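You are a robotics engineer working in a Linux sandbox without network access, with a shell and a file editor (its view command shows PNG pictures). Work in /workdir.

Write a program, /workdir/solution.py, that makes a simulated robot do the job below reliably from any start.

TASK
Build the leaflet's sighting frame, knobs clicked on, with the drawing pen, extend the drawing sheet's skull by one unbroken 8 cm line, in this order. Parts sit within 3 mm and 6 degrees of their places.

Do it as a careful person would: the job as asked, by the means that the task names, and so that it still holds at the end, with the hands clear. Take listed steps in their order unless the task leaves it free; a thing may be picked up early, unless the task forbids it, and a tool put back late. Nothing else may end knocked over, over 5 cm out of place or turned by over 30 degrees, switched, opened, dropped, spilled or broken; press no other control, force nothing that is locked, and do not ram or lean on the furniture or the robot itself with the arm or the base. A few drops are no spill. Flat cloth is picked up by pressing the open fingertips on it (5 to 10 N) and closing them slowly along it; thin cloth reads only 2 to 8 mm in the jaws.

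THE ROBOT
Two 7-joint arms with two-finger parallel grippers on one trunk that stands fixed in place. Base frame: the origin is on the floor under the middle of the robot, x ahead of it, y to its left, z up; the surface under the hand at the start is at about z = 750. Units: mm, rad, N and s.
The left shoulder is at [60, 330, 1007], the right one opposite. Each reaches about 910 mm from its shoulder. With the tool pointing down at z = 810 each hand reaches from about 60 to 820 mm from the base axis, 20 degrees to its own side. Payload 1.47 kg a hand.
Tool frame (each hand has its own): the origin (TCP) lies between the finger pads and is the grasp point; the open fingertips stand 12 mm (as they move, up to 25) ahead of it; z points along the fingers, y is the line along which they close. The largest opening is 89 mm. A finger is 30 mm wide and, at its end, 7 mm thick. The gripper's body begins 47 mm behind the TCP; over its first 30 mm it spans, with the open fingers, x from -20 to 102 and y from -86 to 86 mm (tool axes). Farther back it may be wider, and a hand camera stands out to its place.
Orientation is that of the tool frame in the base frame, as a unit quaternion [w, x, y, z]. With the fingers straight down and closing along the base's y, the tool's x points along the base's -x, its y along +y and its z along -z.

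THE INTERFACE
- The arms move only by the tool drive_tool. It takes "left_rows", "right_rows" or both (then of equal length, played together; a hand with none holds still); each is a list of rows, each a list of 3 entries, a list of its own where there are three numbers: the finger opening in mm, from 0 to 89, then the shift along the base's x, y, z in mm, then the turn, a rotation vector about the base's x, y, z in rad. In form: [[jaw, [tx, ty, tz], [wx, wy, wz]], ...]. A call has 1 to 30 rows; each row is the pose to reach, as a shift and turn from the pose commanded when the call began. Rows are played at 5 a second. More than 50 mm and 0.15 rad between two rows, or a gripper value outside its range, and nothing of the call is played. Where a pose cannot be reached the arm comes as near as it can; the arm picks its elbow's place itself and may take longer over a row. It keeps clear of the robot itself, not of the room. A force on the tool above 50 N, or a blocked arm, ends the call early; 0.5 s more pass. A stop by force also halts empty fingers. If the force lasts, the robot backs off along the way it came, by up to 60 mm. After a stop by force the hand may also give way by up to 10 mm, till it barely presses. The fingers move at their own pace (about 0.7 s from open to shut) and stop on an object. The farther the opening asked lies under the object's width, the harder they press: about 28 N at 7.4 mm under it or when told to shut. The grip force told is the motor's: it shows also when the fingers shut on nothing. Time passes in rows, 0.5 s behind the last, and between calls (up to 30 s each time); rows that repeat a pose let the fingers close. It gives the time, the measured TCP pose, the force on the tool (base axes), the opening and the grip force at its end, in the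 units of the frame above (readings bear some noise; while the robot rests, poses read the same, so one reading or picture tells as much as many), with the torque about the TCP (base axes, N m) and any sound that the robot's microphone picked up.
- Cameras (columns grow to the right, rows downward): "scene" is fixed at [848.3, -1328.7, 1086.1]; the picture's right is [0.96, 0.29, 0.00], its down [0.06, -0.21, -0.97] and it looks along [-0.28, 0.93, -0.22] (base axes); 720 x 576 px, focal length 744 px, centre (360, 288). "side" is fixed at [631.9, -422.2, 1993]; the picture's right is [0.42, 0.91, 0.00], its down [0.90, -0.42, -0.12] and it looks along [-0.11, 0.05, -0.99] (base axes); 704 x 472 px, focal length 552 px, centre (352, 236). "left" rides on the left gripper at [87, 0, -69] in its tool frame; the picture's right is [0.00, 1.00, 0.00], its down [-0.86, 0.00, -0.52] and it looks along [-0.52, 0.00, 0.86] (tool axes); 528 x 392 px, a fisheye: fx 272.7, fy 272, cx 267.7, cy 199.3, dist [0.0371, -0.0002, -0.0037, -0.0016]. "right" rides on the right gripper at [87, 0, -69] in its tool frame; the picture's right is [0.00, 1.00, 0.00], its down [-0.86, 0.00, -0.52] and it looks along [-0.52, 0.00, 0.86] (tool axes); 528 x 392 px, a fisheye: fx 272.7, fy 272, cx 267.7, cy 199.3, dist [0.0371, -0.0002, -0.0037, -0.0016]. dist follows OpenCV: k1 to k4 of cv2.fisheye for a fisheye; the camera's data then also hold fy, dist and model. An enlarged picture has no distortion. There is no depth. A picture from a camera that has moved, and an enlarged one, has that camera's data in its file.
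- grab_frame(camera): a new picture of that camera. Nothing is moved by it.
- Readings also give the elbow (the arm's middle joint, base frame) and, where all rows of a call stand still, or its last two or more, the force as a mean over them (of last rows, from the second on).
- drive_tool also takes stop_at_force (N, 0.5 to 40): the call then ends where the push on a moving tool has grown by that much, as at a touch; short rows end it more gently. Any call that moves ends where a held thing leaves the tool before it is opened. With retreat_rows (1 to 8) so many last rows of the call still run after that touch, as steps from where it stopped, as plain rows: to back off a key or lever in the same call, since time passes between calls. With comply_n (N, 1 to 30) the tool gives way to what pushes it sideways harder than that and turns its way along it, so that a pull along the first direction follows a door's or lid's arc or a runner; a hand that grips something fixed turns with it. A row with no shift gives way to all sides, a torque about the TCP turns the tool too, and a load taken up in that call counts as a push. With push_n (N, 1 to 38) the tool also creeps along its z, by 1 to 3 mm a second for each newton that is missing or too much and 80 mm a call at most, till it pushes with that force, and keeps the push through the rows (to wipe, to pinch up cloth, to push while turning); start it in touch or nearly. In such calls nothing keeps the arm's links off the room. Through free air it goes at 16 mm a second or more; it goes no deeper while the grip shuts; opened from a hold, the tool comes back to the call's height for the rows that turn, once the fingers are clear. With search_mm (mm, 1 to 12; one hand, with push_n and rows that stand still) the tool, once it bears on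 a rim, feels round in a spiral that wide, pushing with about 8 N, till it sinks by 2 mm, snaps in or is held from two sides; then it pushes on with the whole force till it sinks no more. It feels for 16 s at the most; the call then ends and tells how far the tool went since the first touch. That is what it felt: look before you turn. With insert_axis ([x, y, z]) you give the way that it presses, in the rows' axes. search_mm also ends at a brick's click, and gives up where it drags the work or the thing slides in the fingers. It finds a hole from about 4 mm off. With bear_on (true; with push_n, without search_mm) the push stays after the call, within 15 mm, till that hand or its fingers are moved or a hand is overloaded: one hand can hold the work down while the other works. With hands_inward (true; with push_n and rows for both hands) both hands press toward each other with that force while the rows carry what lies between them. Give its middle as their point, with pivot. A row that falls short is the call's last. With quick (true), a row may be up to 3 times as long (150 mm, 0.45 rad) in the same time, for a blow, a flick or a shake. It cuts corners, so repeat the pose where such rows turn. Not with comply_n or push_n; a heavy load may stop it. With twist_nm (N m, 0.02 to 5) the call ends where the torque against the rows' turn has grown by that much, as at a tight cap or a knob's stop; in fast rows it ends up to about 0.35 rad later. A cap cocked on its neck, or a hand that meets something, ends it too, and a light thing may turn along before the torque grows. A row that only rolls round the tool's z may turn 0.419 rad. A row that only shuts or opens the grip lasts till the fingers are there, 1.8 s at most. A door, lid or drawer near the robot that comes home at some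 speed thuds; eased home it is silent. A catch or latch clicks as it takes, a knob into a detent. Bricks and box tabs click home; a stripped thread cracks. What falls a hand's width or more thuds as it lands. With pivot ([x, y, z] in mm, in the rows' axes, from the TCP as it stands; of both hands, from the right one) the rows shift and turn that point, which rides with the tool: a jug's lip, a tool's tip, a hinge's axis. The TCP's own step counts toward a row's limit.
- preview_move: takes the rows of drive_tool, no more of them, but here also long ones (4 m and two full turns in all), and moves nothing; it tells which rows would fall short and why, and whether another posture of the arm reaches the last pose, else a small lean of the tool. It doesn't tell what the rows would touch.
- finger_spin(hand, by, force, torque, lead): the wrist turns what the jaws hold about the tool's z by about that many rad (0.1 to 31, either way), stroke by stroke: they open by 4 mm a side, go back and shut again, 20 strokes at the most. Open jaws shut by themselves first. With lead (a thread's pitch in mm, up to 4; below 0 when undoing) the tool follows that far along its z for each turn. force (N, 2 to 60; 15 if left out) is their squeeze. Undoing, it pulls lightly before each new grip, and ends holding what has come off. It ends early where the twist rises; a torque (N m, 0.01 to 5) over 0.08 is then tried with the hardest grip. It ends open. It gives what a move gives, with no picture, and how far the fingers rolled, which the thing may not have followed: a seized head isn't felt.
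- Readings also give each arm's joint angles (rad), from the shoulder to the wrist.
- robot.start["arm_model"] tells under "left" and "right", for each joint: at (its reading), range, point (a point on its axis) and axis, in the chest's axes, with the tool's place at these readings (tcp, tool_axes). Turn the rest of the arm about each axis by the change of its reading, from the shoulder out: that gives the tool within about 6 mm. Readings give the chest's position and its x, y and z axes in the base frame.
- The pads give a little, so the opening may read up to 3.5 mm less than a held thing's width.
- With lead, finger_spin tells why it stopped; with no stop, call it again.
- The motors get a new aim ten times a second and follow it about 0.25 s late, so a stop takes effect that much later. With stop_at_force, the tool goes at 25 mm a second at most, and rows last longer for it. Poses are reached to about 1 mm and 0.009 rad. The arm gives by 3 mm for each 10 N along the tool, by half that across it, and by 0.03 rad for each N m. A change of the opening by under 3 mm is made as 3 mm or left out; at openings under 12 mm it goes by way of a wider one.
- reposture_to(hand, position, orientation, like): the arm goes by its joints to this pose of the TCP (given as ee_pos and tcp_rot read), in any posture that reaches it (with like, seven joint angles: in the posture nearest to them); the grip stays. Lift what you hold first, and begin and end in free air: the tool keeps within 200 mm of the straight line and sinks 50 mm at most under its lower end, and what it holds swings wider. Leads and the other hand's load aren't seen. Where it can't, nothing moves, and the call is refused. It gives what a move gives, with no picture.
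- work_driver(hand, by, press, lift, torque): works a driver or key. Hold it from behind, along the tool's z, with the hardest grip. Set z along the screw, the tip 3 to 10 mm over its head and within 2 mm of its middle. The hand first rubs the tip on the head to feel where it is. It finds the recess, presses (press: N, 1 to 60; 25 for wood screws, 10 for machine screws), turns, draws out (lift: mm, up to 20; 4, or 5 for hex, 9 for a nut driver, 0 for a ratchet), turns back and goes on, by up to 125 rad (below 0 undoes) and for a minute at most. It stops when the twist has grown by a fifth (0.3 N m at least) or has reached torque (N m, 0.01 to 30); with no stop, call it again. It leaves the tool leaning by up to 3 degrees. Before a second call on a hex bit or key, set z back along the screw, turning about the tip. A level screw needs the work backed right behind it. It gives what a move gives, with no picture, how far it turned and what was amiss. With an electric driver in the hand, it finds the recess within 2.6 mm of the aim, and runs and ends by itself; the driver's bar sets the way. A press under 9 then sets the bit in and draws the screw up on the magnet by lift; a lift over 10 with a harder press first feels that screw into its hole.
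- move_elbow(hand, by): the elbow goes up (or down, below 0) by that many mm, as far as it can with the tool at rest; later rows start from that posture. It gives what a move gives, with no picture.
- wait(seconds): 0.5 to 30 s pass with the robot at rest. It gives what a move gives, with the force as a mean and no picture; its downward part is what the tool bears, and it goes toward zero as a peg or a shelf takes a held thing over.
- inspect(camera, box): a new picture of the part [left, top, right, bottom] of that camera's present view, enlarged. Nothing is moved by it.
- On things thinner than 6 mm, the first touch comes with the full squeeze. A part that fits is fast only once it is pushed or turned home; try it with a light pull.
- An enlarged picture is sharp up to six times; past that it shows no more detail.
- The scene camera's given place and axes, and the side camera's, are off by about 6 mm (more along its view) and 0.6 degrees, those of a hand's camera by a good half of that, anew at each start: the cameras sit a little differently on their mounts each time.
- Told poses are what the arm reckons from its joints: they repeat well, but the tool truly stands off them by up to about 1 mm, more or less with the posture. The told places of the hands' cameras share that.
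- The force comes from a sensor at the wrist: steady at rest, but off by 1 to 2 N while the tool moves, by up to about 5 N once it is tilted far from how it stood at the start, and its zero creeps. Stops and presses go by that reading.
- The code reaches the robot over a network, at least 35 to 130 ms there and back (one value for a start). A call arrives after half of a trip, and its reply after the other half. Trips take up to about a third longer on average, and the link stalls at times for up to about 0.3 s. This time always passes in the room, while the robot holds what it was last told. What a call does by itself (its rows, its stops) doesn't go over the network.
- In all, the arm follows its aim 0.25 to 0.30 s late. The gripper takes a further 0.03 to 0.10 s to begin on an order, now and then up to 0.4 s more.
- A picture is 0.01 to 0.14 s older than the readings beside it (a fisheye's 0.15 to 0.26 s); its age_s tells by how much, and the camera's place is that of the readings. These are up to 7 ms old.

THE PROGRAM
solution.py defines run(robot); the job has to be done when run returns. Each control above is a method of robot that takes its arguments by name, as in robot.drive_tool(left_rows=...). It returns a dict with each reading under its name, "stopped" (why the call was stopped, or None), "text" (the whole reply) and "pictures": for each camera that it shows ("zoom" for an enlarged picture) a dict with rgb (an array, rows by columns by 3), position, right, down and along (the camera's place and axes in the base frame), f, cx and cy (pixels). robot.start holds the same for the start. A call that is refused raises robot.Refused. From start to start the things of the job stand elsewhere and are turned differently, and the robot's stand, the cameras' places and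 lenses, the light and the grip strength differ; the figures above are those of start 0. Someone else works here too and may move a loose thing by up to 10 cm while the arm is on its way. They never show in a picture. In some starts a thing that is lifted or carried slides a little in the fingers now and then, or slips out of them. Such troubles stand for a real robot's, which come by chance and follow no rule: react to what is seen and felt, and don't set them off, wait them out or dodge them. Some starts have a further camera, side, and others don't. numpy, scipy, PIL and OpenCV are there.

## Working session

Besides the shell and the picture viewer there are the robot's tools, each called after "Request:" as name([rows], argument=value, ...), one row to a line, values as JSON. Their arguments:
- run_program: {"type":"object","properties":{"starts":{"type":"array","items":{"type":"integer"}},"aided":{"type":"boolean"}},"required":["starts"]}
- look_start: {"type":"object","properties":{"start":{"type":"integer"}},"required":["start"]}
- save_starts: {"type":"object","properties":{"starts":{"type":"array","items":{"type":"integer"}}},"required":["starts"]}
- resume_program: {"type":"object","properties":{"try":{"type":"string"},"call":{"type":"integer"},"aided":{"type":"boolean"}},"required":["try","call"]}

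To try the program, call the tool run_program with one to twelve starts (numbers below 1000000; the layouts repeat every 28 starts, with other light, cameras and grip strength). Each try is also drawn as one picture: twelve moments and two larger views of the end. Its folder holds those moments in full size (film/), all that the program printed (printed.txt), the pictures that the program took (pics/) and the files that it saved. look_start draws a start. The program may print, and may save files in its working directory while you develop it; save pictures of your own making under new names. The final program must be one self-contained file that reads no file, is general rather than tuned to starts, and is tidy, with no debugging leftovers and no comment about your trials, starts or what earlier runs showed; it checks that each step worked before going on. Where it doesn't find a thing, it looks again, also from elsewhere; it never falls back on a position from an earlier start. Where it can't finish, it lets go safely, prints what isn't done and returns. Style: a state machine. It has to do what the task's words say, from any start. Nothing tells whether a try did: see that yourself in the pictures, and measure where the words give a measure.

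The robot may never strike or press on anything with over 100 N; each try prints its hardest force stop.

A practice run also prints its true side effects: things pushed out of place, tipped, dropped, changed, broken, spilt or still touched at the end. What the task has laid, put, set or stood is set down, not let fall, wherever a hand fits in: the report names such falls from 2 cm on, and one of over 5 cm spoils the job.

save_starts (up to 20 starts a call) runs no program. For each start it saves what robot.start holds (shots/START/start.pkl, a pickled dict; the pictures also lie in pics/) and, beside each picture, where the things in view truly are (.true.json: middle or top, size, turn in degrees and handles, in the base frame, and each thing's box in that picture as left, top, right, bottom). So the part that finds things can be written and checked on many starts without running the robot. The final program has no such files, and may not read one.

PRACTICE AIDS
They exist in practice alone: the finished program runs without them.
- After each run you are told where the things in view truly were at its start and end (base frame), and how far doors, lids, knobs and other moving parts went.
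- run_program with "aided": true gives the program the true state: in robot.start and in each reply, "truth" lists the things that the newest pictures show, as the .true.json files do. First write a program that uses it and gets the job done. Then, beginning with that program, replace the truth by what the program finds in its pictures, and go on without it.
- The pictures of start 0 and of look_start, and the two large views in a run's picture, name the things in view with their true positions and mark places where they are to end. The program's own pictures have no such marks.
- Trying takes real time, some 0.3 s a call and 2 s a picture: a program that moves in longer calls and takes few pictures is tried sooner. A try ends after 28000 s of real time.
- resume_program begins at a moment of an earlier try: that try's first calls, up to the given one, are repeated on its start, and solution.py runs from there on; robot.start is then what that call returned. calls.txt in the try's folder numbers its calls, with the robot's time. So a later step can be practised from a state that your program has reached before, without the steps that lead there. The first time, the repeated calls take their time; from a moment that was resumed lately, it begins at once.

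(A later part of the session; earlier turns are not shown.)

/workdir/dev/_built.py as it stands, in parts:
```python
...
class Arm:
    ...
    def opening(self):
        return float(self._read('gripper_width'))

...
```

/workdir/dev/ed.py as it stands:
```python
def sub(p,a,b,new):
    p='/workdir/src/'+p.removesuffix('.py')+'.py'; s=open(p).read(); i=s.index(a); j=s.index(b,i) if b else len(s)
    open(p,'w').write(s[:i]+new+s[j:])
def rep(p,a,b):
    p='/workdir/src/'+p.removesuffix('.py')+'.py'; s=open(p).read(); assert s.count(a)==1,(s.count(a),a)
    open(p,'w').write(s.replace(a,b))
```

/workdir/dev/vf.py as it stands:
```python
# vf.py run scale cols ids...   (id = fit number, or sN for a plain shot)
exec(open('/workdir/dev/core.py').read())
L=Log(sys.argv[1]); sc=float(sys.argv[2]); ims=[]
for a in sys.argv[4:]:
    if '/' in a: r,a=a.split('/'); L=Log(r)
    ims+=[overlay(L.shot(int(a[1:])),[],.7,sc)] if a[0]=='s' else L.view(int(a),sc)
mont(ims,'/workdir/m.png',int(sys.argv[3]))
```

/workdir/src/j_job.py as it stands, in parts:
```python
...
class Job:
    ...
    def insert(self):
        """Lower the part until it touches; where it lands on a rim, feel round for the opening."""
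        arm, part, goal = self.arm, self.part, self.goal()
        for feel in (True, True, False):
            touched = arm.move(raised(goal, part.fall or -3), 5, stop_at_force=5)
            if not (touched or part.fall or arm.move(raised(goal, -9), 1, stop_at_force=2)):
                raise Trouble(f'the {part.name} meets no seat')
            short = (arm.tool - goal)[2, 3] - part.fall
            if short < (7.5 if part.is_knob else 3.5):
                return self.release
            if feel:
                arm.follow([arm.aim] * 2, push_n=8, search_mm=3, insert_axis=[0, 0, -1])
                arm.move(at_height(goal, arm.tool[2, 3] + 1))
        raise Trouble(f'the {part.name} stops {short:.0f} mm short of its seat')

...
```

```bash
cd /workdir && cat src/d_parts.py; sed -n 286,424p src/j_job.py
```

```text
# ---------------------------------------------------------------------------- the kit
# Each thing's frame has its origin in the middle of its underside.

TABLE_Z, TABLE_FRONT = 750.0, 270.0      # the front edge is no farther out than this
SHEET_Z = TABLE_Z + 0.3
POST_X, POST_Y, ROD_Y = 80.0, 48.0, -52.0
BARE_BOARD = (-90, -65, 18)              # a flat place on the board, once the rails are gone
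BEECH, BRASS, RED, STEEL = (190, 147, 100), (145, 106, 34), (165, 56, 45), (66, 63, 62)
GLASS, GREEN = (90, 88, 82), (50, 58, 47)


def plate_shape(half_x, half_y, height):
    return Shape().box((-half_x, -half_y, 0), (half_x, half_y, height), spacing=4)


def base_shape():
    shape = plate_shape(99.8, 74.8, 22)
    corners = 9.4 * np.array([(1, 1, 0), (-1, 1, 0), (-1, -1, 0), (1, -1, 0)])
    for x in (-POST_X, POST_X):
        middle = np.array([x, POST_Y, 22])
        for a, b in zip(corners, np.roll(corners, 1, axis=0)):
            shape.line(middle + a, middle + b, [UP], dark=-unit(a + b), spacing=1.2)
    return shape.hole((0, ROD_Y, 22), 5.3)


def leaflet_shape():
    shape = Shape()
    for x in (-210, 210):
        shape.line((x, -96, 2), (x, 96, 2), spacing=5).line((x, -96, 2), (x, 38, 265), spacing=5)
    for z in range(30, 260, 30):
        shape.block((-208, 0.51 * z - 95, z - 30), (208, 97 - 0.23 * z, z))
    return shape.line((-210, -96, 2), (210, -96, 2), spacing=8).line((-210, 38, 265), (210, 38, 265), spacing=8)


def post_shape():
    """Two flanges with a groove between them on either side, flared at the top, and a pin."""
    shape = Shape().box((-9, -9, 0), (9, 9, 142.4), axes=(2,), spacing=4)
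    for sx, sy in ((1, 1), (1, -1), (-1, 1), (-1, -1)):
        front, side = (sx, 0, 0), (0, sy, 0)
        for a, b, faces, spacing in (((9, 9, 0), (9, 2.4, 0), [front], 0.7), ((9, 9, 0), (0, 9, 0), [side], 0.9),
                                     ((9, 2.4, 0), (9, 2.4, 130), [front], 8),
                                     ((9, 9, 142.4), (0, 9, 142.4), [UP], 1.2),
                                     ((9, 3.8, 142.4), (0, 3.8, 142.4), [UP], 1.2),
                                     ((9, 9, 142.4), (9, 3.8, 142.4), [UP], 1)):
            shape.line(np.multiply(a, (sx, sy, 1)), np.multiply(b, (sx, sy, 1)), faces, spacing=spacing)
    return shape.turned((4, 143), (4, 159.8), (2.2, 163.7), (0, 163.7))


def bottom_rail_shape():
    """A bar with a tongue at either end, which is bevelled above and below."""
    shape = Shape().box((-69.7, -6.9, 0.4), (69.7, 6.9, 19.6), spacing=3).block((-75, -2, 2), (75, 2, 18))
    for signs in product((1, -1), repeat=3):
        x, y, z = np.diag(signs)
        corner, crest = 75 * x + 1.97 * y + 8 * z + 10 * UP, 73.4 * x + 1.18 * y + 9.9 * z + 10 * UP
        for a, b, faces in ((corner, corner - 8 * z, [x, y]), (corner, corner - 2 * y, [x, x + z]),
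                            (corner, corner - 5 * x, [y, 2 * y + z]), (corner, crest, [x + z, 2 * y + z]),
                            (crest, crest - 1.2 * y, [x + z, z]), (crest, crest - 3.4 * x, [2 * y + z, z])):
            shape.line(a, b, unit(faces), spacing=1)
    return shape


def pane_shape():
    """A clear plate with a grid of dark bars in it."""
    shape = Shape().box((-74.7, -2, 0), (74.7, 2, 104), spacing=6)
    shape.boxes = []
    for x in np.arange(-65, 66, 26):
        shape.dark_bar((x - 0.5, -2.1, 0), (x + 0.5, 2.1, 104), 2, 8)
        shape.dark_bar((x - 0.5, -2.1, 103.9), (x + 0.5, 2.1, 104), 1, 0.8)
    for z in np.arange(13, 92, 26):
        shape.dark_bar((-70, -2.1, z - 0.5), (70, 2.1, z + 0.5), 0, 8)
    return shape


def pane_top_shape():
    """What is clear to see of the pane edge on: its top, with the ends of the bars."""
    shape = Shape().box((-74.6, -2, 102.9), (74.6, 2, 103), axes=(0, 1), spacing=4)
    for x in np.arange(-65, 66, 26):
        shape.dark_bar((x - 0.5, -2.1, 103.9), (x + 0.5, 2.1, 104), 1, 0.6)
    return shape


def top_rail_shape():
    shape = Shape().box((-94.8, -9.9, 0), (94.8, 9.9, 10), spacing=3)
    return shape.hole((-POST_X, 0, 10), 4.75).hole((POST_X, 0, 10), 4.75)


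def knob_shape():
    shape = Shape(vivid=True).hole((0, 0, 0), 4.4, -UP)
    return shape.turned((0, 0), (7, 0), (7, 3), (9.5, 7), (10, 12), (8.5, 17), (4, 20), (0, 20))


def rod_shape():
    return Shape().turned((0, 0), (3.6, 0), (5, 1.6), (5, 71.4), (3.6, 73), (0, 73))


def sleeve_shape():
    shape = Shape().turned((0, 0), (8.9, 0), (8.9, 39.3), (8.2, 40), (0, 40))
    return shape.hole((0, 0, 40), 5.9).hole((0, 0, 0), 5.9, -UP)


def peep_shape():
    shape = Shape().turned((0, 0), (8.95, 0), (8.95, 19), (6.3, 21.5)).hole((0, 0, 0), 5.7, -UP)
    out = circle(60)[:, [0, 2, 1]]
    out = out[out[:, 2] > -0.8]
    for side in (-1, 1):
        shape._mark((0, 2 * side, 34) + 14.5 * out, np.cross((0, 1, 0), out), [(0, side, 0), out])
        shape.hole((0, 2 * side, 34), 4.4, np.array([0, side, 0]))
    return shape.block((-10, -2, 22), (10, 2, 44)).block((-14, -2, 28), (14, 2, 38))


def pen_shape():
    """The pen as if it stood on its tip, with the cap on its back end."""
    return Shape().turned((0, 0), (0.4, 0), (2.1, 5.5), (3.8, 13.5), (5.1, 31.5), (5.8, 60), (5.95, 102),
                          (6.4, 102.2), (6.55, 144.5), (5, 146.5), (0, 146.5))


@dataclass(eq=False)
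class Thing:
    name: str
    shape: Shape
    solids: list
    pose: np.ndarray = None
    colour: tuple = None

    def lattice(self, steps):
        """Points in each of its solids, at these shares of their half edges."""
        return np.concatenate([apply(box, list(product(steps, repeat=3))) for box in self.solids])


@dataclass(eq=False)
class Part(Thing):
    width: float = 0.0              # between the jaws while it stands
    grips: list = ()                # tool poses in its frame while it stands, the best first
    turns: int = 2                  # in how many turns about z it looks the same
    flips: bool = False             # whether it looks the same upside down
    rests: list = ()                # how it is turned when it lies on a level top
    leans: list = ()                # and when it stands or is propped up
    rights: float = 0.0             # from how many degrees of tilt it rights itself
    holds: list = ()                # where on its long axis it can be taken while it lies
    bite: float = 1.4               # how far under that axis the pads have to reach
    slot: tuple = ()                # where it comes on the board
    seat: tuple = ()                # where it goes on the base
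    entry: float = 0.0              # how far over its seat it first meets the frame
    mates: list = ()                # the parts that guide it there
    in_grooves: bool = False        # whether it goes between them
    fall: float = 0.0               # how far over its seat the hand has to let go
    peek: float = 0.0               # how far to its side the hand goes to see it
    edge_on: Shape = None           # what is seen of it from right above, if less than its shape
    tint: tuple = None              # for parts that may stand beside the board
    last_seen: np.ndarray = None    # where to look first while its pose is unknown
    done: bool = False

    @property
    def is_knob(self):
        return self.name == 'knob'

    @property
    def height(self):
        return max(box[2, 3] + box[2, 2] for box in self.solids)

    @property
    def middle(self):
        return UP * self.height / 2

    @property
    def top(self):
        """Where on its axis it guides the parts that go over it."""
        return UP * (self.height - 8)

    @property
    def size(self):
        """How far it reaches from its middle."""
        return max(norm(np.abs(box[:3, 3] - self.middle) + np.diag(box)[:3]) for box in self.solids)


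ROUND = 16
STANDING = np.eye(4)


def tipped(tilts, spin=0.0):
    """A part spun about its z axis, then tipped over by each of the tilts, in degrees."""
    return [pose(turn=(0, np.radians(tilt), 0)) @ pose(turn=UP * np.radians(spin)) for tilt in tilts]


def rolled(rolls, slope=0.0):
    """A part rolled about its x axis by each of the angles, with that axis sloping; in degrees."""
    return [pose(turn=(0, np.radians(slope), 0)) @ pose(turn=(np.radians(roll), 0, 0)) for roll in rolls]


def grips_at(z, yaws=(0.0,), pitches=(0.0, 0.25, -0.25, 0.45), x=0.0):
    return [hand_down((x, 0, z), yaw, pitch) for pitch in pitches for yaw in yaws]


def knob_grips():
    """The bulb sits just behind the fingertips; in tight places, near a corner of the pads."""
    ways = ((0, 0, 8), (0, 8, 8), (0, -8, 8), (0.3, -8, 6.3), (-0.3, 8, 6.3), (0.55, -10, 6.3), (-0.55, 10, 6.3))
    return [hand_down((0, 0, 11), 0.0, pitch) @ pose((-aside, 0, behind - fingertip(20)))
            for pitch, aside, behind in ways]


def kit():
    """The frame's parts in the leaflet's order."""
    posts = [Part('post', post_shape(), [upright(9, 9, 142), upright(4, 4, 164)], colour=BEECH, width=18,
                  grips=grips_at(125, (0.0, np.pi / 2)), rests=[*tipped((90,)), *tipped((90,), 90)],
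                  leans=[*tipped((0, 20, 50, 78, 102, 130, 160)), *tipped((78, 102), 90)],
                  holds=[(0, 0, z) for z in (100, 70, 130, 40)], slot=(x, 80, 4), seat=(side * POST_X, POST_Y, 4),
                  entry=18) for x, side in ((130, -1), (55, 1))]
    rail = dict(colour=BEECH, flips=True, rests=rolled((90, 0)), mates=posts,
                leans=[*rolled((45,)), *(T for slope in (12, 35, 60) for T in rolled((0, 90), slope))])
    bottom_rail = Part('bottom rail', bottom_rail_shape(), [upright(75, 7, 19.5)], width=14,
                       grips=[hand_down((-42, 0, 36), 0.0, 0.27)], holds=[(x, 0, 10) for x in (0, 25, -25, 50, -50)],
                       slot=(-90, -55, 18), seat=(0, POST_Y, 22), entry=146, in_grooves=True, fall=10, **rail)
    pane = Part('grid pane', pane_shape(), [upright(75, 2, 104)], colour=GLASS, width=4, grips=grips_at(102, x=15),
                flips=True, leans=[*rolled((90, 76, 58, 38, 18, 0)), *rolled((90, 0), 12), *rolled((0,), 90)],
                holds=[(15, 0, 92), (50, 0, 92), (-50, 0, 92), (63, 0, 52), (-63, 0, 52)], slot=(-85, 80, 4),
                seat=(0, POST_Y, 42), entry=126, mates=posts, in_grooves=True, peek=50, edge_on=pane_top_shape())
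    top_rail = Part('top rail', top_rail_shape(), [upright(95, 10, 10)], width=20,
                    grips=[*grips_at(24), hand_down((0, 0, 26.5))], holds=[(x, 0, 5) for x in (0, 25, -25, 55, -55)],
                    slot=(-80, 10, 25), seat=(0, POST_Y, 146), entry=22, **rail)
    knobs = [Part('knob', knob_shape(), [upright(10, 10, 20)], colour=BRASS, width=20, grips=knob_grips(), turns=ROUND,
                  rests=tipped((84,)), leans=tipped((0, 107, 146, 180)), rights=18, holds=[(0, 0, 11)], bite=5,
                  slot=(x, -60, 18), seat=(post.seat[0], POST_Y, 156), entry=12, mates=[post], tint=(-0.7, 1.7, -1.0))
             for x, post in zip((80, 140), posts)]
    rod = Part('sight rod', rod_shape(), [upright(5, 5, 73)], colour=BRASS, width=10, grips=grips_at(70), turns=ROUND,
               flips=True, rests=tipped((90,)), leans=tipped((0, 20, 45, 70)), holds=[(0, 0, z) for z in (52, 36, 66)],
               slot=(70, 15, 4), seat=(0, ROD_Y, 4), entry=18)
    sleeve = Part('sight sleeve', sleeve_shape(), [upright(9, 9, 40)], colour=RED, width=18, grips=grips_at(42),
                  turns=ROUND, flips=True, rests=tipped((90,)), leans=tipped((0, 30, 60)),
                  holds=[(0, 0, z) for z in (28, 20, 36)], slot=(135, 15, 18), seat=(0, ROD_Y, 22), entry=55,
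                  mates=[rod], tint=(1.0, -1.7, 0.7))
    peep = Part('peep sight', peep_shape(), [upright(9, 9, 20), solid((-15, -2, 21), (15, 2, 48))], colour=STEEL,
                width=4, grips=grips_at(50, pitches=(0.0, -0.25, 0.25, 0.45)), rests=tipped((102,), 90),
                leans=[*tipped((0, 70, 135), 90), *tipped((80,))], holds=[(0, 0, 8), (0, 0, 2)],
                slot=(20, -75, 18), seat=(0, ROD_Y, 62), entry=15, mates=[rod])
    return [*posts, bottom_rail, pane, top_rail, *knobs, rod, sleeve, peep]


def drawing_pen():
    return Part('drawing pen', pen_shape(), [upright(6, 6, 146)], colour=GREEN, turns=ROUND, rests=tipped((90,)),
                leans=tipped((78, 102)), holds=[(0, 0, 84)])


def board_solids():
    """The board, with the pegs and supports that its parts come on."""
    pegs = [flat(x, y, 18) @ upright(4, 4, 11) for x, y in ((80, -60), (140, -60), (135, 15), (20, -75))]
    return [upright(180, 115, 18), *pegs, *(flat(x, 10, 18) @ upright(4, 18, 7) for x in (-125, -35))]



    def grasp(self):
        arm, part, way = self.arm, self.part, self.way
        goal = part.pose @ way.grip
        arm.set_jaw(way.width + way.play)
        arm.move(backed(goal, STAND_OFF))
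        if arm.move(goal, 10, stop_at_force=4):
            if norm((arm.tool - goal)[:3, 3]) > 3:
                raise Trouble(f'the fingers met something beside the {part.name}')
            arm.move(raised(arm.aim, 1))
        self.take_hold(goal)
        return self.take_over if self.arms[1].part else self.lift

    def take_hold(self, goal):
        """Close the jaws on the part, which the way's grip would have at the tool pose `goal`."""
        arm, part, way = self.arm, self.part, self.way
        arm.set_jaw(0)
        if not -3.5 < arm.opening - way.width < 1.5:
            raise Trouble(f'the fingers missed the {part.name}')
        if part is self.bench.pen and self.home is None:
            self.home = part.pose
        arm.part, arm.held = part, shifted(inverse(way.grip), apply(inverse(arm.tool), goal[:3, 3]) * (1, 0, 1))
        part.pose, self.misses, self.witness = None, 0, None if part is self.bench.pen else arm

    def lift(self):
        if self.arm.move(raised(self.arm.aim, 30), 10):
            raise Trouble(f'the {self.part.name} does not come free')
        return self.use

    def use(self):
        """Go on with the held part."""
        self.take_turn(self.arm)
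        if self.way.purpose == 'draw':
            return self.poise if self.line else self.read_sketch
        return {'seat': self.carry, 'present': self.present}.get(self.way.purpose, self.lay)

    def holds_still(self, close_up=None):
        """Whether the holding hand sees the part about where it was in the jaws; if so, that is noted exactly."""
        arm, part = self.arm, self.part
        shots = arm.zoom(corners(part, arm.tool @ arm.held), 15), close_up
        found = fit_shape([(shot, part.edge_on or part.shape) for shot in shots], arm.tool @ arm.held,
                          SLID_DOWN if part.is_knob else IN_THE_JAWS, arm.tool)
        held = inverse(arm.tool) @ found.pose
        slide = apply(held @ inverse(arm.held), (0, 0, 20)) - (0, 0, 20)
        if found.support < SURE_FIT or norm(slide) > 2.8 or norm(turn_between(held, arm.held)) > 0.035:
            return False
        arm.held = held
        return True

    def check_hold(self, close_up=None):
        if self.witness is self.arm and not self.holds_still(close_up):
            raise Trouble(f'the {self.part.name} has slid in the jaws')

    def let_go(self, rise):
        arm, part = self.arm, self.part
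        part.pose, arm.part, self.misses = arm.tool @ arm.held, None, 0
        arm.set_jaw(self.way.width + TIGHT_PLAY)
        arm.move(raised(arm.aim, rise), 20)

    def lay(self):
        """Set the held part down at the end of its way.  A knob may roll or tip there, so it is looked for anew."""
        arm, part, end = self.arm, self.part, self.way.end
        self.travel(arm, raised(end @ inverse(arm.held), 35))
        if not part.is_knob:
            self.check_hold()
        goal = end @ inverse(arm.held)
        arm.move(raised(goal, 25))
        arm.move(raised(goal, -6), 5, stop_at_force=3)
        if (arm.tool - goal)[2, 3] > 20:
            raise Trouble(f'something is in the way of the {part.name}')
        self.let_go(RISE)
        part.last_seen, part.pose = end[:3, 3], None if part.is_knob else settled(part, end, self.bench)
        self.setbacks += 1
        return self.check if self.way.purpose == 'put back' and self.drawn else self.choose

    # ------------------------------------------------------------------ detours

    def drag(self):
        """Draw the part into the open under the closed fingertips."""
        arm, part, way = self.arm, self.part, self.way
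        touch, stroke = part.pose @ way.grip, (way.end - way.starts[0])[:3, 3]
        arm.set_jaw(0)
        arm.move(raised(touch, 10))
        arm.move(raised(touch, -6), 2, stop_at_force=2)
        arm.move(at_height(touch, arm.tool[2, 3] - PRESS))
        arm.move(shifted(arm.aim, stroke), 3, stop_at_force=12)
        arm.move(raised(arm.aim, RISE), 10)
        self.open_wide(arm)
        part.last_seen, part.pose = apply(part.pose, part.middle) + stroke, None
        self.setbacks += 1
        self.misses += 1
        return self.search

    def brace(self):
        """Stand the other hand's fingertips behind the far edge of a lying plate."""
        other, goal = self.arms[self.way.arm is self.arm], self.way.backstop
        self.take_turn(other)
        other.set_jaw(0)
        self.travel(other, raised(goal, 15))
        if other.move(raised(goal, -5), 2, stop_at_force=2):
            other.move(raised(other.aim, -PRESS))
        self.arms.reverse()
        self.parked = False
        return self.tip_up

    def tip_up(self):
        """Push the plate against the other hand, swing it up and take it by its faces."""
        arm, goal = self.arm, self.way.path[-1]
        start, *arc = (raised(T, -3) for T in self.way.path[:-1])
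        arm.set_jaw(TIPPING_JAW)
        self.travel(arm, raised(start, 18))
        if arm.move(start, 2, stop_at_force=8) or arm.follow(arc) or arm.move(goal, 4, stop_at_force=8):
            raise Trouble(f'the {self.part.name} does not come up')
        self.take_hold(goal)
        arm.move(backed(arm.aim, 70), 10)
        return self.examine

    def present(self):
        """Hold the part upright for the other hand, which goes on from here."""
        arm, part = self.arm, self.part
        self.travel(arm, self.way.end @ inverse(arm.held))
        self.check_hold()
        arm.move(self.way.end @ inverse(arm.held))
        part.pose = arm.tool @ arm.held
        solids = inverse(arm.tool) @ arm.model.solids(arm.joints, self.way.width + TIGHT_PLAY)
        self.bench.helper = Thing('helping hand', finger_blocks(arm.opening), solids, arm.tool)
        self.arms.reverse()
        return self.choose

    def take_over(self):
        """Both hands hold the part: the one that brought it lets go."""
        giver = self.arms[1]
        giver.part = self.bench.helper.pose = None
        giver.set_jaw(giver.opening + TIGHT_PLAY)
        giver.move(backed(giver.aim, 90), 15)
        self.parked = False
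        return self.lift

    # ------------------------------------------------------------------ seating a part
```

```bash
cd /workdir && rm -f m.png; python dev/vf.py 055_start133 1 3 44 48 56 126 128 275; cat dev/tr.py; ls -la m.png
```

```text
# tr.py run name : the true places of a thing over a run
import pickle,sys,glob
d=pickle.load(open(glob.glob(f'/workdir/runs/{sys.argv[1]}*/log.pkl')[0],'rb'))
print('; '.join(f"{n}:{[int(x) for x in t['centre']]} {t.get('tilt')}" for n,t in sorted(d['truth'].values(),key=lambda v:v[0]) if sys.argv[2] in t['name'] and n>=int((sys.argv[3:] or [0])[0])))
-rw-r--r-- 1 agent agent 2480910 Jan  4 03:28 m.png
```

View /workdir/m.png

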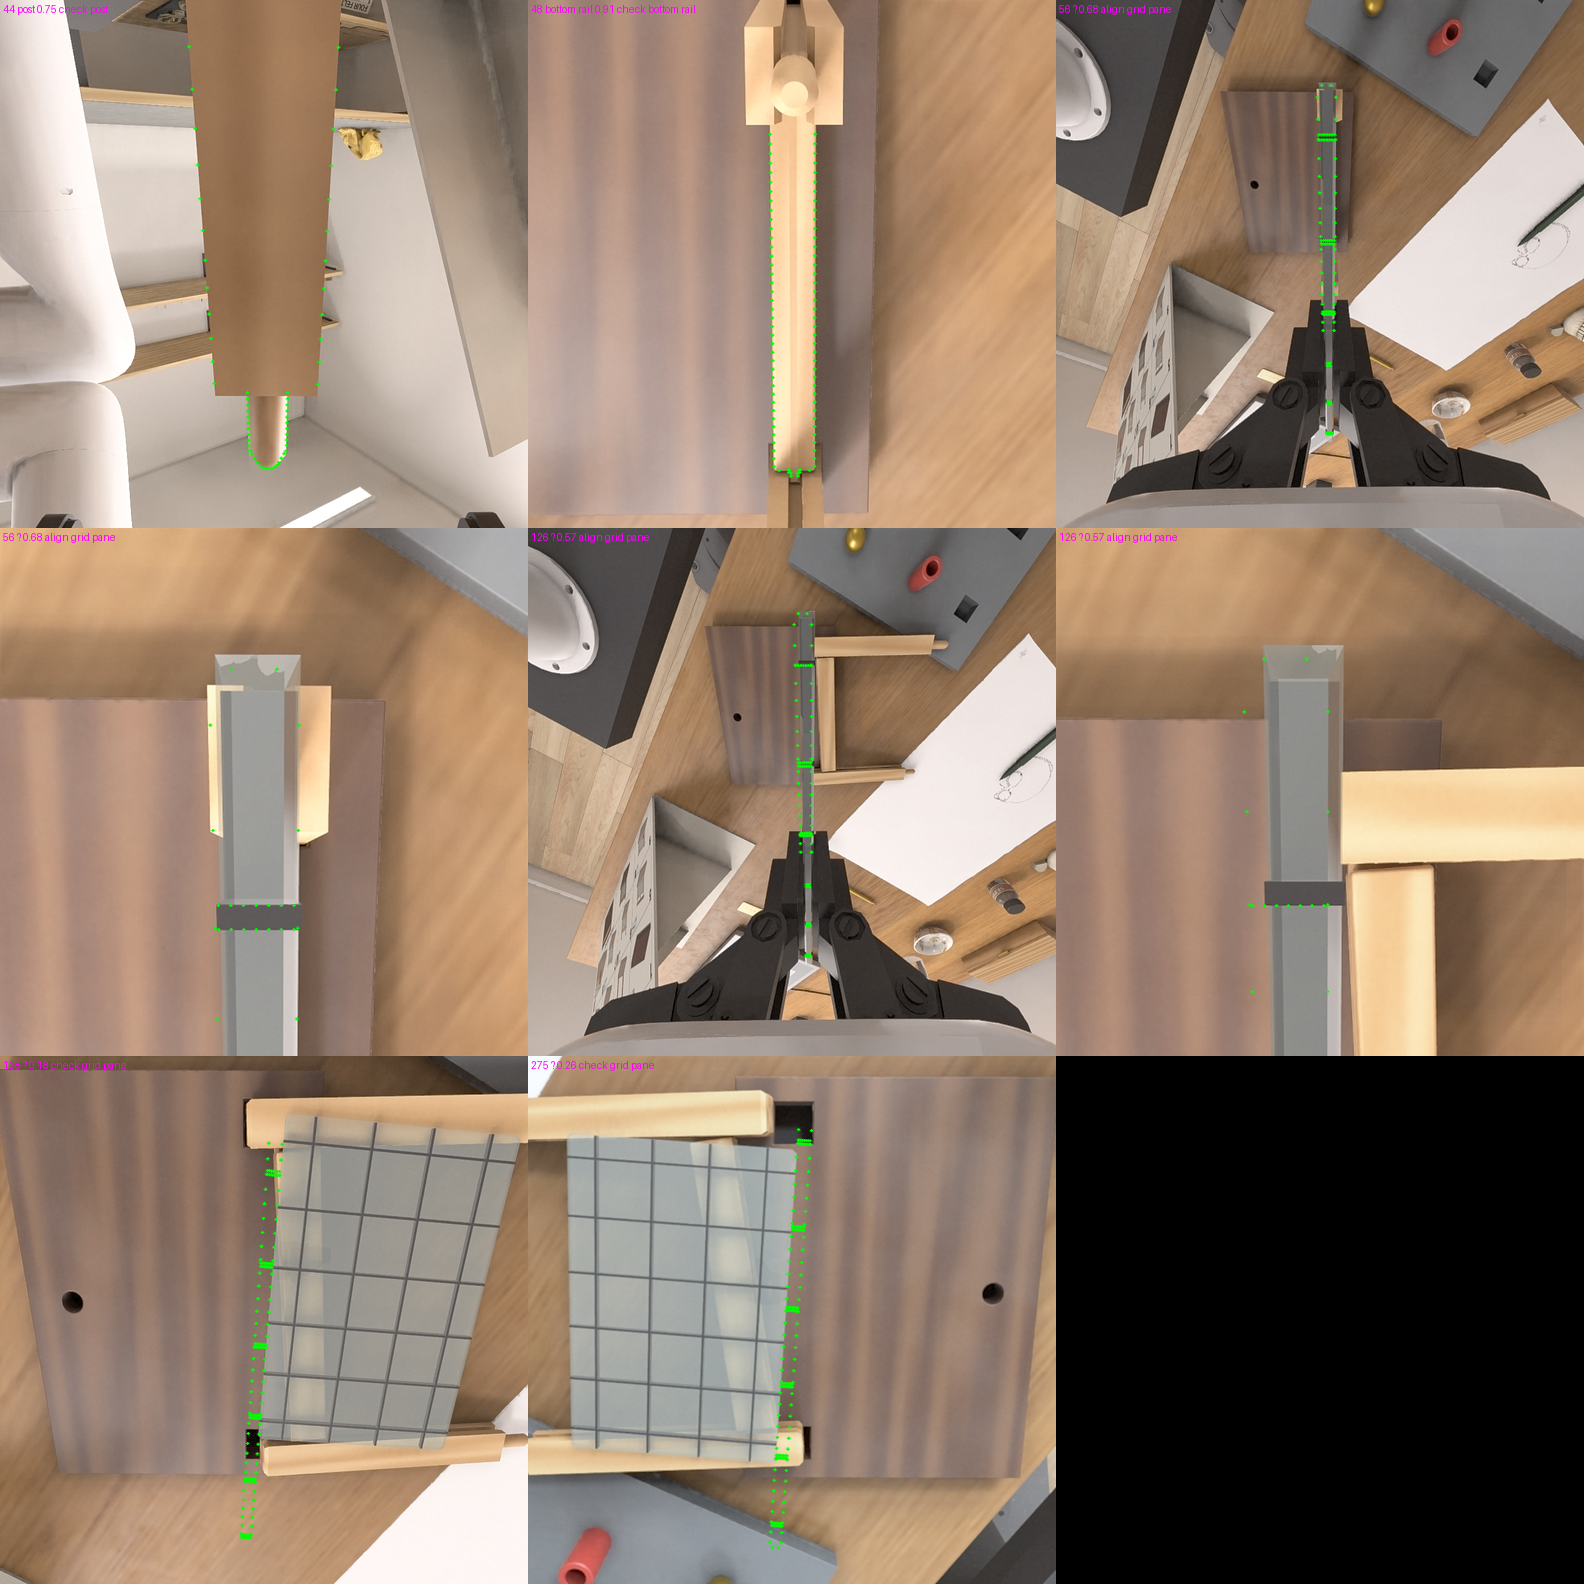

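```bash
cd /workdir && python - <<'''
import pickle,glob
for run in ('055_start133','055_start127'):
    d=pickle.load(open(glob.glob(f'runs/{run}*/log.pkl')[0],'rb'))
    print(run)
    for n,t in sorted(d['truth'].values(),key=lambda v:v[0]):
        if ('post' in t['name'] or 'bottom' in t['name']) and 45<n<330: print(n,t['name'],[round(x,1) for x in t['centre']],{k:v for k,v in t.items() if k in('turn','tilt','yaw','turn_deg')})
'''
```

```text
bash: warning: here-document at line 402 delimited by end-of-file (wanted `
import pickle,glob
for run in (055_start133,055_start127):
    d=pickle.load(open(glob.glob(fruns/{run}*/log.pkl)[0],rb))
    print(run)
    for n,t in sorted(d[truth].values(),key=lambda v:v[0]):
        if (post in t[name] or bottom in t[name]) and 45<n<330: print(n,t[name],[round(x,1) for x in t[centre]],{k:v for k,v in t.items() if k in(turn,tilt,yaw,turn_deg)})
')
```

```bash
cd /workdir && for r in 055_start133 055_start127; do echo $r; python dev/tr.py $r post 120 | cut -c1-900;  python dev/tr.py $r bottom 140 | cut -c1-600; done; dev/pr 055_start133 166 180 | cut -c1-330; dev/pr 055_start127 250 266 | cut -c1-330; python dev/tr.py 055_start127 pane 245 | cut -c1-500
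```

```text
055_start133
120:[441, -296, 836] 0; 168:[443, -299, 836] 3; 169:[442, -295, 836] 2; 169:[346, -164, 836] 2; 170:[347, -164, 836] 1; 171:[347, -165, 836] 1; 172:[442, -298, 836] 2; 172:[348, -166, 836] 0; 173:[347, -166, 836] 1; 173:[440, -296, 836] 1; 174:[439, -296, 836] 1; 174:[346, -166, 836] 1; 175:[438, -296, 854] 0; 175:[344, -167, 854] 0; 176:[506, -251, 775] 97; 176:[407, -122, 780] 92; 210:[506, -251, 772] 100; 212:[507, -250, 774] 98; 212:[407, -122, 781] 90; 285:[507, -250, 772] 100; 286:[407, -122, 779] 92; 286:[507, -250, 773] 98; 287:[507, -250, 775] 96; 287:[408, -122, 779] 92; 311:[319, -10, 778] 0; 408:[516, -245, 772] 98; 408:[410, -121, 781] 90; 409:[516, -245, 770] 100; 487:[410, -121, 779] 92; 488:[516, -244, 770] 100; 488:[410, -121, 780] 92; 594:[535, -226, 759] 90; 624:[413, -113, 779] 92; 693:[414, -113, 779] 92; 702:[536, -225, 759] 90; 756:[535, -225, 760] 89; 767:[536, -2
140:[393, -232, 985] 0; 144:[392, -232, 950] 0; 145:[393, -231, 932] 0; 146:[394, -231, 794] 0; 168:[393, -231, 782] 0; 173:[394, -230, 782] 0; 174:[393, -230, 782] 0; 175:[391, -232, 782] 0; 210:[410, -220, 782] 96; 212:[410, -220, 781] 94; 286:[411, -220, 781] 94; 287:[411, -219, 781] 96; 487:[418, -217, 780] 96; 488:[418, -216, 780] 96; 529:[436, -202, 769] 92; 628:[436, -202, 770] 91; 767:[437, -202, 769] 91; 819:[437, -202, 770] 91; 852:[443, -202, 758] 90; 925:[443, -201, 758] 96; 975:[434, -207, 757] 90; 1001:[435, -207, 757] 91; 1253:[435, -208, 757] 90; 1386:[434, -208, 757] 90
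055_start127
252:[510, -297, 836] 0; 253:[511, -301, 836] 3; 254:[511, -296, 836] 1; 256:[483, -139, 836] 0; 257:[482, -139, 836] 0; 258:[483, -138, 836] 0; 259:[510, -296, 836] 1; 259:[482, -138, 836] 1; 260:[506, -297, 854] 0; 260:[480, -139, 854] 0; 301:[534, -293, 847] 18; 301:[496, -133, 846] 11; 302:[536, -292, 847] 19; 302:[496, -132, 846] 12; 303:[482, -135, 836] 1; 304:[483, -134, 836] 2; 305:[518, -294, 836] 4; 305:[487, -133, 837] 4; 306:[517, -294, 836] 3; 306:[487, -133, 836] 4; 656:[514, -299, 836] 4; 658:[517, -296, 836] 3; 701:[515, -293, 836] 2; 706:[517, -293, 836] 3; 751:[516, -294, 836] 2; 752:[515, -298, 836] 3; 753:[516, -296, 836] 3; 754:[516, -293, 836] 2; 755:[516, -299, 836] 4; 757:[517, -298, 836] 4; 803:[513, -294, 836] 0; 804:[515, -294, 836] 1; 805:[514, -296, 836] 1; 806:[514, -297, 836] 2; 808:[514, -298, 836] 3; 819:[483, -135, 836] 2; 904:[361, 8, 778] 0; 905:[361, 8
255:[497, -217, 783] 1; 257:[497, -217, 782] 0; 259:[496, -217, 782] 0; 260:[493, -218, 782] 0; 301:[499, -217, 783] 15; 302:[500, -217, 783] 15; 303:[497, -215, 782] 0; 306:[500, -214, 782] 3; 703:[498, -215, 782] 0; 1284:[499, -215, 782] 0
 167 t299 r n2 j0 [0 -0 -19] -> [403 -244 1022] F[-0 0 -0] w3 g26 
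 == insert grid pane @167
 168 t304 r n27 j0 [0 0 -131] {sf: 5} -> [403 -244 902] F[-0 0 -0] w3 g26 STOP 27 (right) FORCE 
 169 t322 r n2 j0 [0 0 0] {'push_n': 8, 'search_mm': 3, 'insert_axis': [0, 0, -1]} -> [405 -242 898] F[-0 -3 8] w4 g26 {'the 
 170 t322 r n1 j0 [-2 -2 1] -> [403 -243 898] F[0 -1 5] w4 g25 
 171 t324 r n2 j0 [0 0 -8] {sf: 5} -> [403 -243 898] F[-0 0 0] w3 g26 STOP 2 (right) FORCE 
 172 t341 r n2 j0 [0 0 0] {'push_n': 8, 'search_mm': 3, 'insert_axis': [0, 0, -1]} -> [404 -246 897] F[0 1 4] w4 g26 {'the ri
 173 t342 r n1 j0 [-0 1 1] -> [403 -245 898] F[1 -0 2] w3 g26 
 174 t343 r n2 j0 [0 0 -7] {sf: 5} -> [402 -245 898] F[1 1 0] w3 g26 STOP 2 (right) FORCE 
 !! TROUBLE the grid pane stops 4 mm short of its seat
 == recover grid pane @174
 175 t345 r n11 j0 [0 0 101] -> [401 -245 1000] F[0 0 -0] w3 g26 
 == examine grid pane @175
 176 t346 r n2 j0 [-0 -0 60] -> [401 -245 1059] F[0 0 -1] w3 g26 
 177 t349 r n9 j0 [-2 179 60] -> [398 -65 1119] F[0 0 -0] w3 g25 
 178 t351 l n8 j89 [233 -151 -24] -> [383 547 1125] F[0 -0 -1] w88 g0 
 180 t354 l n7 j89 [89 -234 2] -> [473 313 1127] F[-0 -0 -0] w88 g0 
 252 t450 r n3 j0 [0 0 -20] -> [500 -234 1022] F[-0 0 -0] w3 g25 
 == insert grid pane @252
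 253 t456 r n27 j0 [0 0 -131] {sf: 5} -> [499 -233 902] F[-0 1 -0] w3 g26 STOP 27 (right) FORCE 
 254 t473 r n2 j0 [0 0 0] {'push_n': 8, 'search_mm': 3, 'insert_axis': [0, 0, -1]} -> [501 -233 898] F[0 -2 7] w3 g26 {'the r
 255 t474 r n1 j0 [-1 -0 1] -> [499 -232 898] F[0 0 6] w3 g26 
 256 t475 r n2 j0 [0 0 -8] {sf: 5} -> [500 -233 897] F[-0 0 0] w3 g25 STOP 2 (right) FORCE 
 257 t492 r n2 j0 [0 0 0] {'push_n': 8, 'search_mm': 3, 'insert_axis': [0, 0, -1]} -> [498 -234 897] F[0 -2 7] w3 g26 {'the r
 258 t493 r n1 j0 [1 0 1] -> [499 -232 897] F[0 -1 6] w3 g26 
 259 t494 r n2 j0 [0 0 -7] {sf: 5} -> [499 -233 897] F[0 0 0] w3 g26 STOP 2 (right) FORCE 
 !! TROUBLE the grid pane stops 4 mm short of its seat
 == recover grid pane @259
 260 t496 r n11 j0 [0 0 102] -> [497 -233 999] F[0 0 -0] w3 g26 
 == examine grid pane @260
 261 t498 r n4 j0 [-0 -0 100] -> [497 -233 1099] F[0 0 -0] w3 g26 
 262 t500 r n7 j0 [-45 98 11] -> [451 -135 1110] F[-0 0 -0] w3 g26 
 263 t502 r n6 j0 [-53 69 8] -> [398 -66 1119] F[0 0 -0] w3 g25 
 265 t505 l n8 j12 [235 -152 -23] -> [386 546 1126] F[1 0 -0] w12 g0 
 266 t507 l n7 j12 [88 -230 3] -> [473 316 1130] F[1 0 0] w12 g0 
245:[380, -110, 1073] 180; 246:[497, -219, 1012] 180; 247:[496, -218, 1013] 180; 251:[496, -218, 993] 180; 252:[497, -219, 973] 180; 253:[496, -219, 848] 177; 254:[498, -217, 844] 180; 255:[496, -216, 845] 179; 256:[497, -217, 844] 180; 257:[496, -218, 844] 179; 259:[496, -217, 844] 180; 260:[493, -218, 946] 179; 261:[493, -218, 1046] 179; 262:[438, -126, 1057] 179; 263:[382, -67, 1066] 179; 264:[383, -66, 1067] 180; 272:[383, -66, 1066] 180; 273:[365, -220, 1045] 160; 295:[366, -220, 1045] 160;
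```

```bash
cd /workdir && cat src/f_arm.py | sed -n 95,222p; grep -n "def find_route" -A48 src/h_plan.py
```

```text
    @property
    def shoulder(self):
        return self.model.points[0]

    def load(self):
        """The solids that the hand carries, in the tool frame."""
        return [self.held @ box for box in self.part.solids] if self.part else []

    def hang(self):
        """How far under the TCP the load may hang once it has slid and swung."""
        return norm(corners(self.part, self.held)).max() + 30 if self.part else 1.0

    def solids(self):
        """The arm and its load where they are."""
        return [*self.model.solids(self.joints, self.opening), *(self.tool @ box for box in self.load())]

    def screens(self):
        """What the held part hides from the camera."""
        return [(self.tool @ self.held, self.part.shape)] if self.part else []

    def _call(self, control, aim, **arguments):
        """Run a control; returns whether it was stopped or fell short."""
        self.reply = getattr(self.robot, control)(**arguments)
        self.settled = False
        self.sounds += self.reply.get('heard') or ''
        aim = self.tool if aim is None else aim
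        short = any('out of reach' in name for name in self.reply) and norm((self.tool - aim)[:3, 3]) > 2
        stopped = bool(self.reply['stopped'] or short)
        self.aim = self.tool if stopped else aim
        if self.part and self.opening < 1.5:
            raise Trouble(f'the {self.part.name} slipped out of the fingers')
        return stopped

    def follow(self, poses, **options):
        """Drive through the poses, one to a row."""
        rows = [[float(self.jaw), (T[:3, 3] - self.aim[:3, 3]).tolist(),
                 turn_between(self.aim, T).tolist()] for T in poses]
        aim = None if 'push_n' in options else poses[-1]
        return self._call('drive_tool', aim, **{f'{self.side}_rows': rows}, **options)

    def move(self, T, step=30.0, **options):
        """Go straight to a pose, at `step` mm to a row or as near to that as one call allows."""
        shift, turn = T[:3, 3] - self.aim[:3, 3], turn_between(self.aim, T)
        n = int(np.clip(np.ceil(max(norm(shift) / step, norm(turn) / 0.1)), 1, 30))
        start = self.aim
        return self.follow([pose(start[:3, 3] + shift * k / n, turn * k / n) @ shifted(start, -start[:3, 3])
                            for k in range(1, n + 1)], **options)

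    def go(self, T, **options):
        """Like move, but with no call where the hand is there already."""
        return self.move(T, **options) if norm((T - self.aim)[:3, 3]) > 1 else None

    def swing(self, start, end):
        """Follow the tool's way from one posture to another, in legs that each end in its posture."""
        postures = np.linspace(start, end, 200)
        poses = [self.model.forward(joints)[0] for joints in postures]
        rows = np.cumsum([max(norm((b - a)[:3, 3]) / 36, norm(turn_between(a, b)) / 0.11)
                          for a, b in zip(poses, poses[1:])])
        marks = 1 + np.flatnonzero(np.diff(rows.astype(int), append=-1))
        for leg in np.array_split(marks, 1 + len(marks) // 10):
            stopped = self.follow([poses[k] for k in leg]) or self.reposture(postures[leg[-1]])
            if stopped:
                return stopped
        return None

    def reposture(self, joints):
        """Bring the elbow back to where the posture has it, with the tool in its place."""
        if np.abs(self.joints - joints).max() < 0.15:
            return None
        x, y, z, w = Rotation.from_matrix(self.aim[:3, :3]).as_quat().tolist()
        try:
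            return self._call('reposture_to', self.aim, hand=self.side, position=self.aim[:3, 3].tolist(),
                              orientation=[w, x, y, z], like=joints.tolist())
        except self.robot.Refused:
            return None

    def set_jaw(self, opening):
        self.jaw = opening
        return self.follow([self.aim] * 2)

    def rest(self):
        """Let the arm come to rest; the force is then read as a mean."""
        return self._call('wait', self.aim, seconds=0.5)

    def _shot(self, picture):
        tool = camera_pose(picture) @ inverse(self.told_mount)
        return Shot(picture, tool @ self.mount, tool, self.opening)

    def _settle(self):
        if not self.settled:
            time.sleep(0.35)
            self.settled = True

    def look(self):
        self._settle()
        return self._shot(self.robot.grab_frame(camera=self.side)['pictures'][self.side])

    def zoom(self, points, margin=10.0):
        """An enlarged picture of these points with `margin` mm round them; None if out of view."""
        view = Shot(self.lens, self.tool @ self.mount, self.tool, self.opening)
        points = np.atleast_2d(points)
        pixels = view.project(points)
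        spare = (margin * self.lens['f'] / norm(points - view.eye))[:, None]
        low = np.maximum((pixels - spare).min(0), 0)
        high = np.minimum((pixels + spare).max(0), view.size)
        if np.any(high - low < 4):
            return None
        half = np.minimum(max(44, (high - low).max() / 2), view.size / 2)
        middle = np.clip((low + high) / 2, half, view.size - half)
        self._settle()
        box = np.rint(np.r_[middle - half, middle + half]).astype(int).tolist()
        return self._shot(self.robot.inspect(camera=self.side, box=box)['pictures']['zoom'])

    def calibrate(self):
        """Find how the camera sits on the hand from its view of the open fingers."""
        outline, views = finger_outline(self.opening), []
        for side in (-1, 1):
            finger = [(x, side * (self.opening / 2 + 3), z) for x, z in ((16, 11), (-15, -18))]
            shot = self.zoom(apply(self.tool, finger), 8)
            views.append((Shot(shot.picture, self.told_mount, np.eye(4), shot.opening), outline))
        found = fit_shape(views, np.eye(4), [5, 5, 5, 0.012, 0.012, 0.012], frame=self.told_mount)
        if found.support < 0.7:
            return False
        self.mount = inverse(found.pose) @ self.told_mount
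        return True


91:def find_route(arm, goal, obstacles):
92-    """Two postures: the hand goes straight to the first, by the joints to the second, then straight to the goal.
93-
94-    Where it can, it leaves room for its load to slide and swing down.
95-    """
96-    carried = np.array([*hand_solids(max(arm.opening, arm.jaw)), *arm.load()])
97-
98-    def straight_is_clear(end, posture, room):
99-        via = arm.model.forward(posture)[0]
100-        steps = np.linspace(end, via, 2 + int(norm((via - end)[:3, 3]) / 15))
101-        needed = np.minimum(gaps(end @ carried, obstacles) - 1, room)
102-        return np.all(gaps([T @ carried for T in steps], obstacles) >= needed)
103-
104-    def swept(posture, hang):
105-        T = arm.model.forward(posture)[0]
106-        return [*arm.model.solids(posture, 0)[-2:], *T @ carried, pose(T[:3, 3]) @ upright(10, 10, -hang)]
107-
108-    heights = np.arange(min(arm.aim[2, 3], goal[2, 3]), 1250, 20)
109-    for room, hang, back, z in product((8, 0), (arm.hang(), 1), (0, 100), heights):
110-        vias = (backed(T, back) for T in (arm.aim, goal))
111-        first, second = (within_reach(arm, at_height(T, max(z, T[2, 3]))) for T in vias)
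112-        first = arm.joints if first is None else first
113-        if (second is not None and gaps([swept(q, hang) for q in np.linspace(first, second, 40)], obstacles).min() > 20
114-                and straight_is_clear(arm.aim, first, room) and straight_is_clear(goal, second, room)):
115-            return first, second
116-    raise Blocked(f'there is no free way for the {arm.side} arm')
117-
118-
119-# ---------------------------------------------------------------------------- choosing a grip
120-
121-@dataclass
122-class Way:
123-    """How a part gets from where it is to where it goes next."""
124-    starts: list                    # its equivalent poses; once an arm is chosen, the best alone
125-    grip: np.ndarray                # the tool in its frame
126-    width: float
127-    play: float
128-    cost: float
129-    arm: Arm = None
130-    end: np.ndarray = None
131-    purpose: str = 'lay'            # or 'seat', 'present', 'drag', 'tip up', 'draw' or 'put back'
132-    backstop: np.ndarray = None     # for tipping up: where the other hand stands
133-    path: list = ()                 # and the poses that the tool goes through; for drawing: the line's ends
134-
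135-
136-def present_hold(arm):
137-    """The way in which a hand has its part now."""
138-    return Way([arm.tool @ arm.held], inverse(arm.held), arm.opening, TIGHT_PLAY, 0, arm)
139-
```

```bash
cd /workdir && cat > /tmp/e1.py <<'EOF'
import sys; sys.path.insert(0,'dev')
from ed import *
rep('j_job', '''        """Lower the part until it touches; where it lands on a rim, feel round for the opening."""
        arm, part, goal = self.arm, self.part, self.goal()
        for feel in (True, True, False):
''', '''        """Lower the part until it touches; where it lands on a rim, feel round for the opening.

        One that is well inside its guides and cannot be pushed deeper may have slid down in the jaws.  It is let go
        and judged by sight, for pulling it out could take its guides along.
        """
        arm, part, goal = self.arm, self.part, self.goal()
        seated = 7.5 if part.is_knob else 3.5
        inside = np.clip(part.entry / 3, seated, 18)
        for allowed, feel in ((seated, True), (inside, True), (inside, False)):
''')
rep('j_job', '''            if short < (7.5 if part.is_knob else 3.5):
''', '''            if short < allowed:
''')
EOF
python /tmp/e1.py; sed -n '/def insert/,/def release/p' src/j_job.py; grep -n "TROUBLE" runs/055_start134*/trace.txt | head; python dev/tr.py 055_start134 pane | cut -c1-700; dev/pq 055_start134 100 900 | grep -v "^ fit" | cut -c1-170 | tail -50
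```

```text
    def insert(self):
        """Lower the part until it touches; where it lands on a rim, feel round for the opening.

        One that is well inside its guides and cannot be pushed deeper may have slid down in the jaws.  It is let go
        and judged by sight, for pulling it out could take its guides along.
        """
        arm, part, goal = self.arm, self.part, self.goal()
        seated = 7.5 if part.is_knob else 3.5
        inside = np.clip(part.entry / 3, seated, 18)
        for allowed, feel in ((seated, True), (inside, True), (inside, False)):
            touched = arm.move(raised(goal, part.fall or -3), 5, stop_at_force=5)
            if not (touched or part.fall or arm.move(raised(goal, -9), 1, stop_at_force=2)):
                raise Trouble(f'the {part.name} meets no seat')
            short = (arm.tool - goal)[2, 3] - part.fall
            if short < allowed:
                return self.release
            if feel:
                arm.follow([arm.aim] * 2, push_n=8, search_mm=3, insert_axis=[0, 0, -1])
                arm.move(at_height(goal, arm.tool[2, 3] + 1))
        raise Trouble(f'the {part.name} stops {short:.0f} mm short of its seat')

    def release(self):
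152:  !! TROUBLE the grid pane slipped out of the fingers
112:[437, 207, 806] 2; 113:[438, 207, 806] 0; 114:[438, 207, 836] 0; 115:[438, 208, 917] 0; 116:[461, -42, 775] 88; 363:[461, -43, 775] 87
 == release bottom rail @100
 == check bottom rail @102
 == true_up bottom rail @104
 == choose bottom rail @104
 way seat right cost 0.4 lean 0.00 from [439 208 754] tilt 0 to [331 -275 792] 0s
 == approach grid pane @104
 posture differs [0.28 0.02 0.35 1.93 0.06 1.29 -1.59] [0.62 0.02 0.00 1.93 0.07 1.29 -1.59]
 == grasp grid pane @109
 112 t164 drive r n4 j18 [0.0 0.0 -40.0] {sf: 4} -> [441.3 192.3 855.9] F[-0.1 -0.3 -0.1] w17.9 g0 
 == lift grid pane @113
 == use grid pane @114
 == carry grid pane @114
 116 t170 drive r n6 j12 [37.9 -191.0 81.2] -> [478.8 1.0 1048.2] F[0.0 -0.4 0.2] w12.0 g0 {'heard': 'thud'}
 ** DROPPED grid pane [478.7 1.5 1047.3]
 !! TROUBLE the grid pane slipped out of the fingers
 == recover grid pane @118
 == survey grid pane @121
 == resume grid pane @133
 == choose grid pane @133
 == search grid pane @133
 posture differs [-0.81 -0.04 -0.25 1.58 -0.01 1.61 1.68] [-1.06 -0.04 0.00 1.58 -0.00 1.61 1.68]
 posture differs [-0.52 0.01 -0.35 1.71 0.13 1.46 2.06] [-0.86 0.01 0.00 1.70 0.13 1.46 2.06]
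 posture differs [-0.07 -0.02 0.26 1.87 -0.18 1.73 -2.05] [0.19 -0.02 0.00 1.87 -0.18 1.73 -2.05]
The grid pane cannot be found.
 == give_up grid pane @359
 == withdraw grid pane @359
Not done: seating a grid pane, seating a top rail, seating both knobs, seating a sight rod, seating a sight sleeve, seating a peep sight, drawing the line.
```

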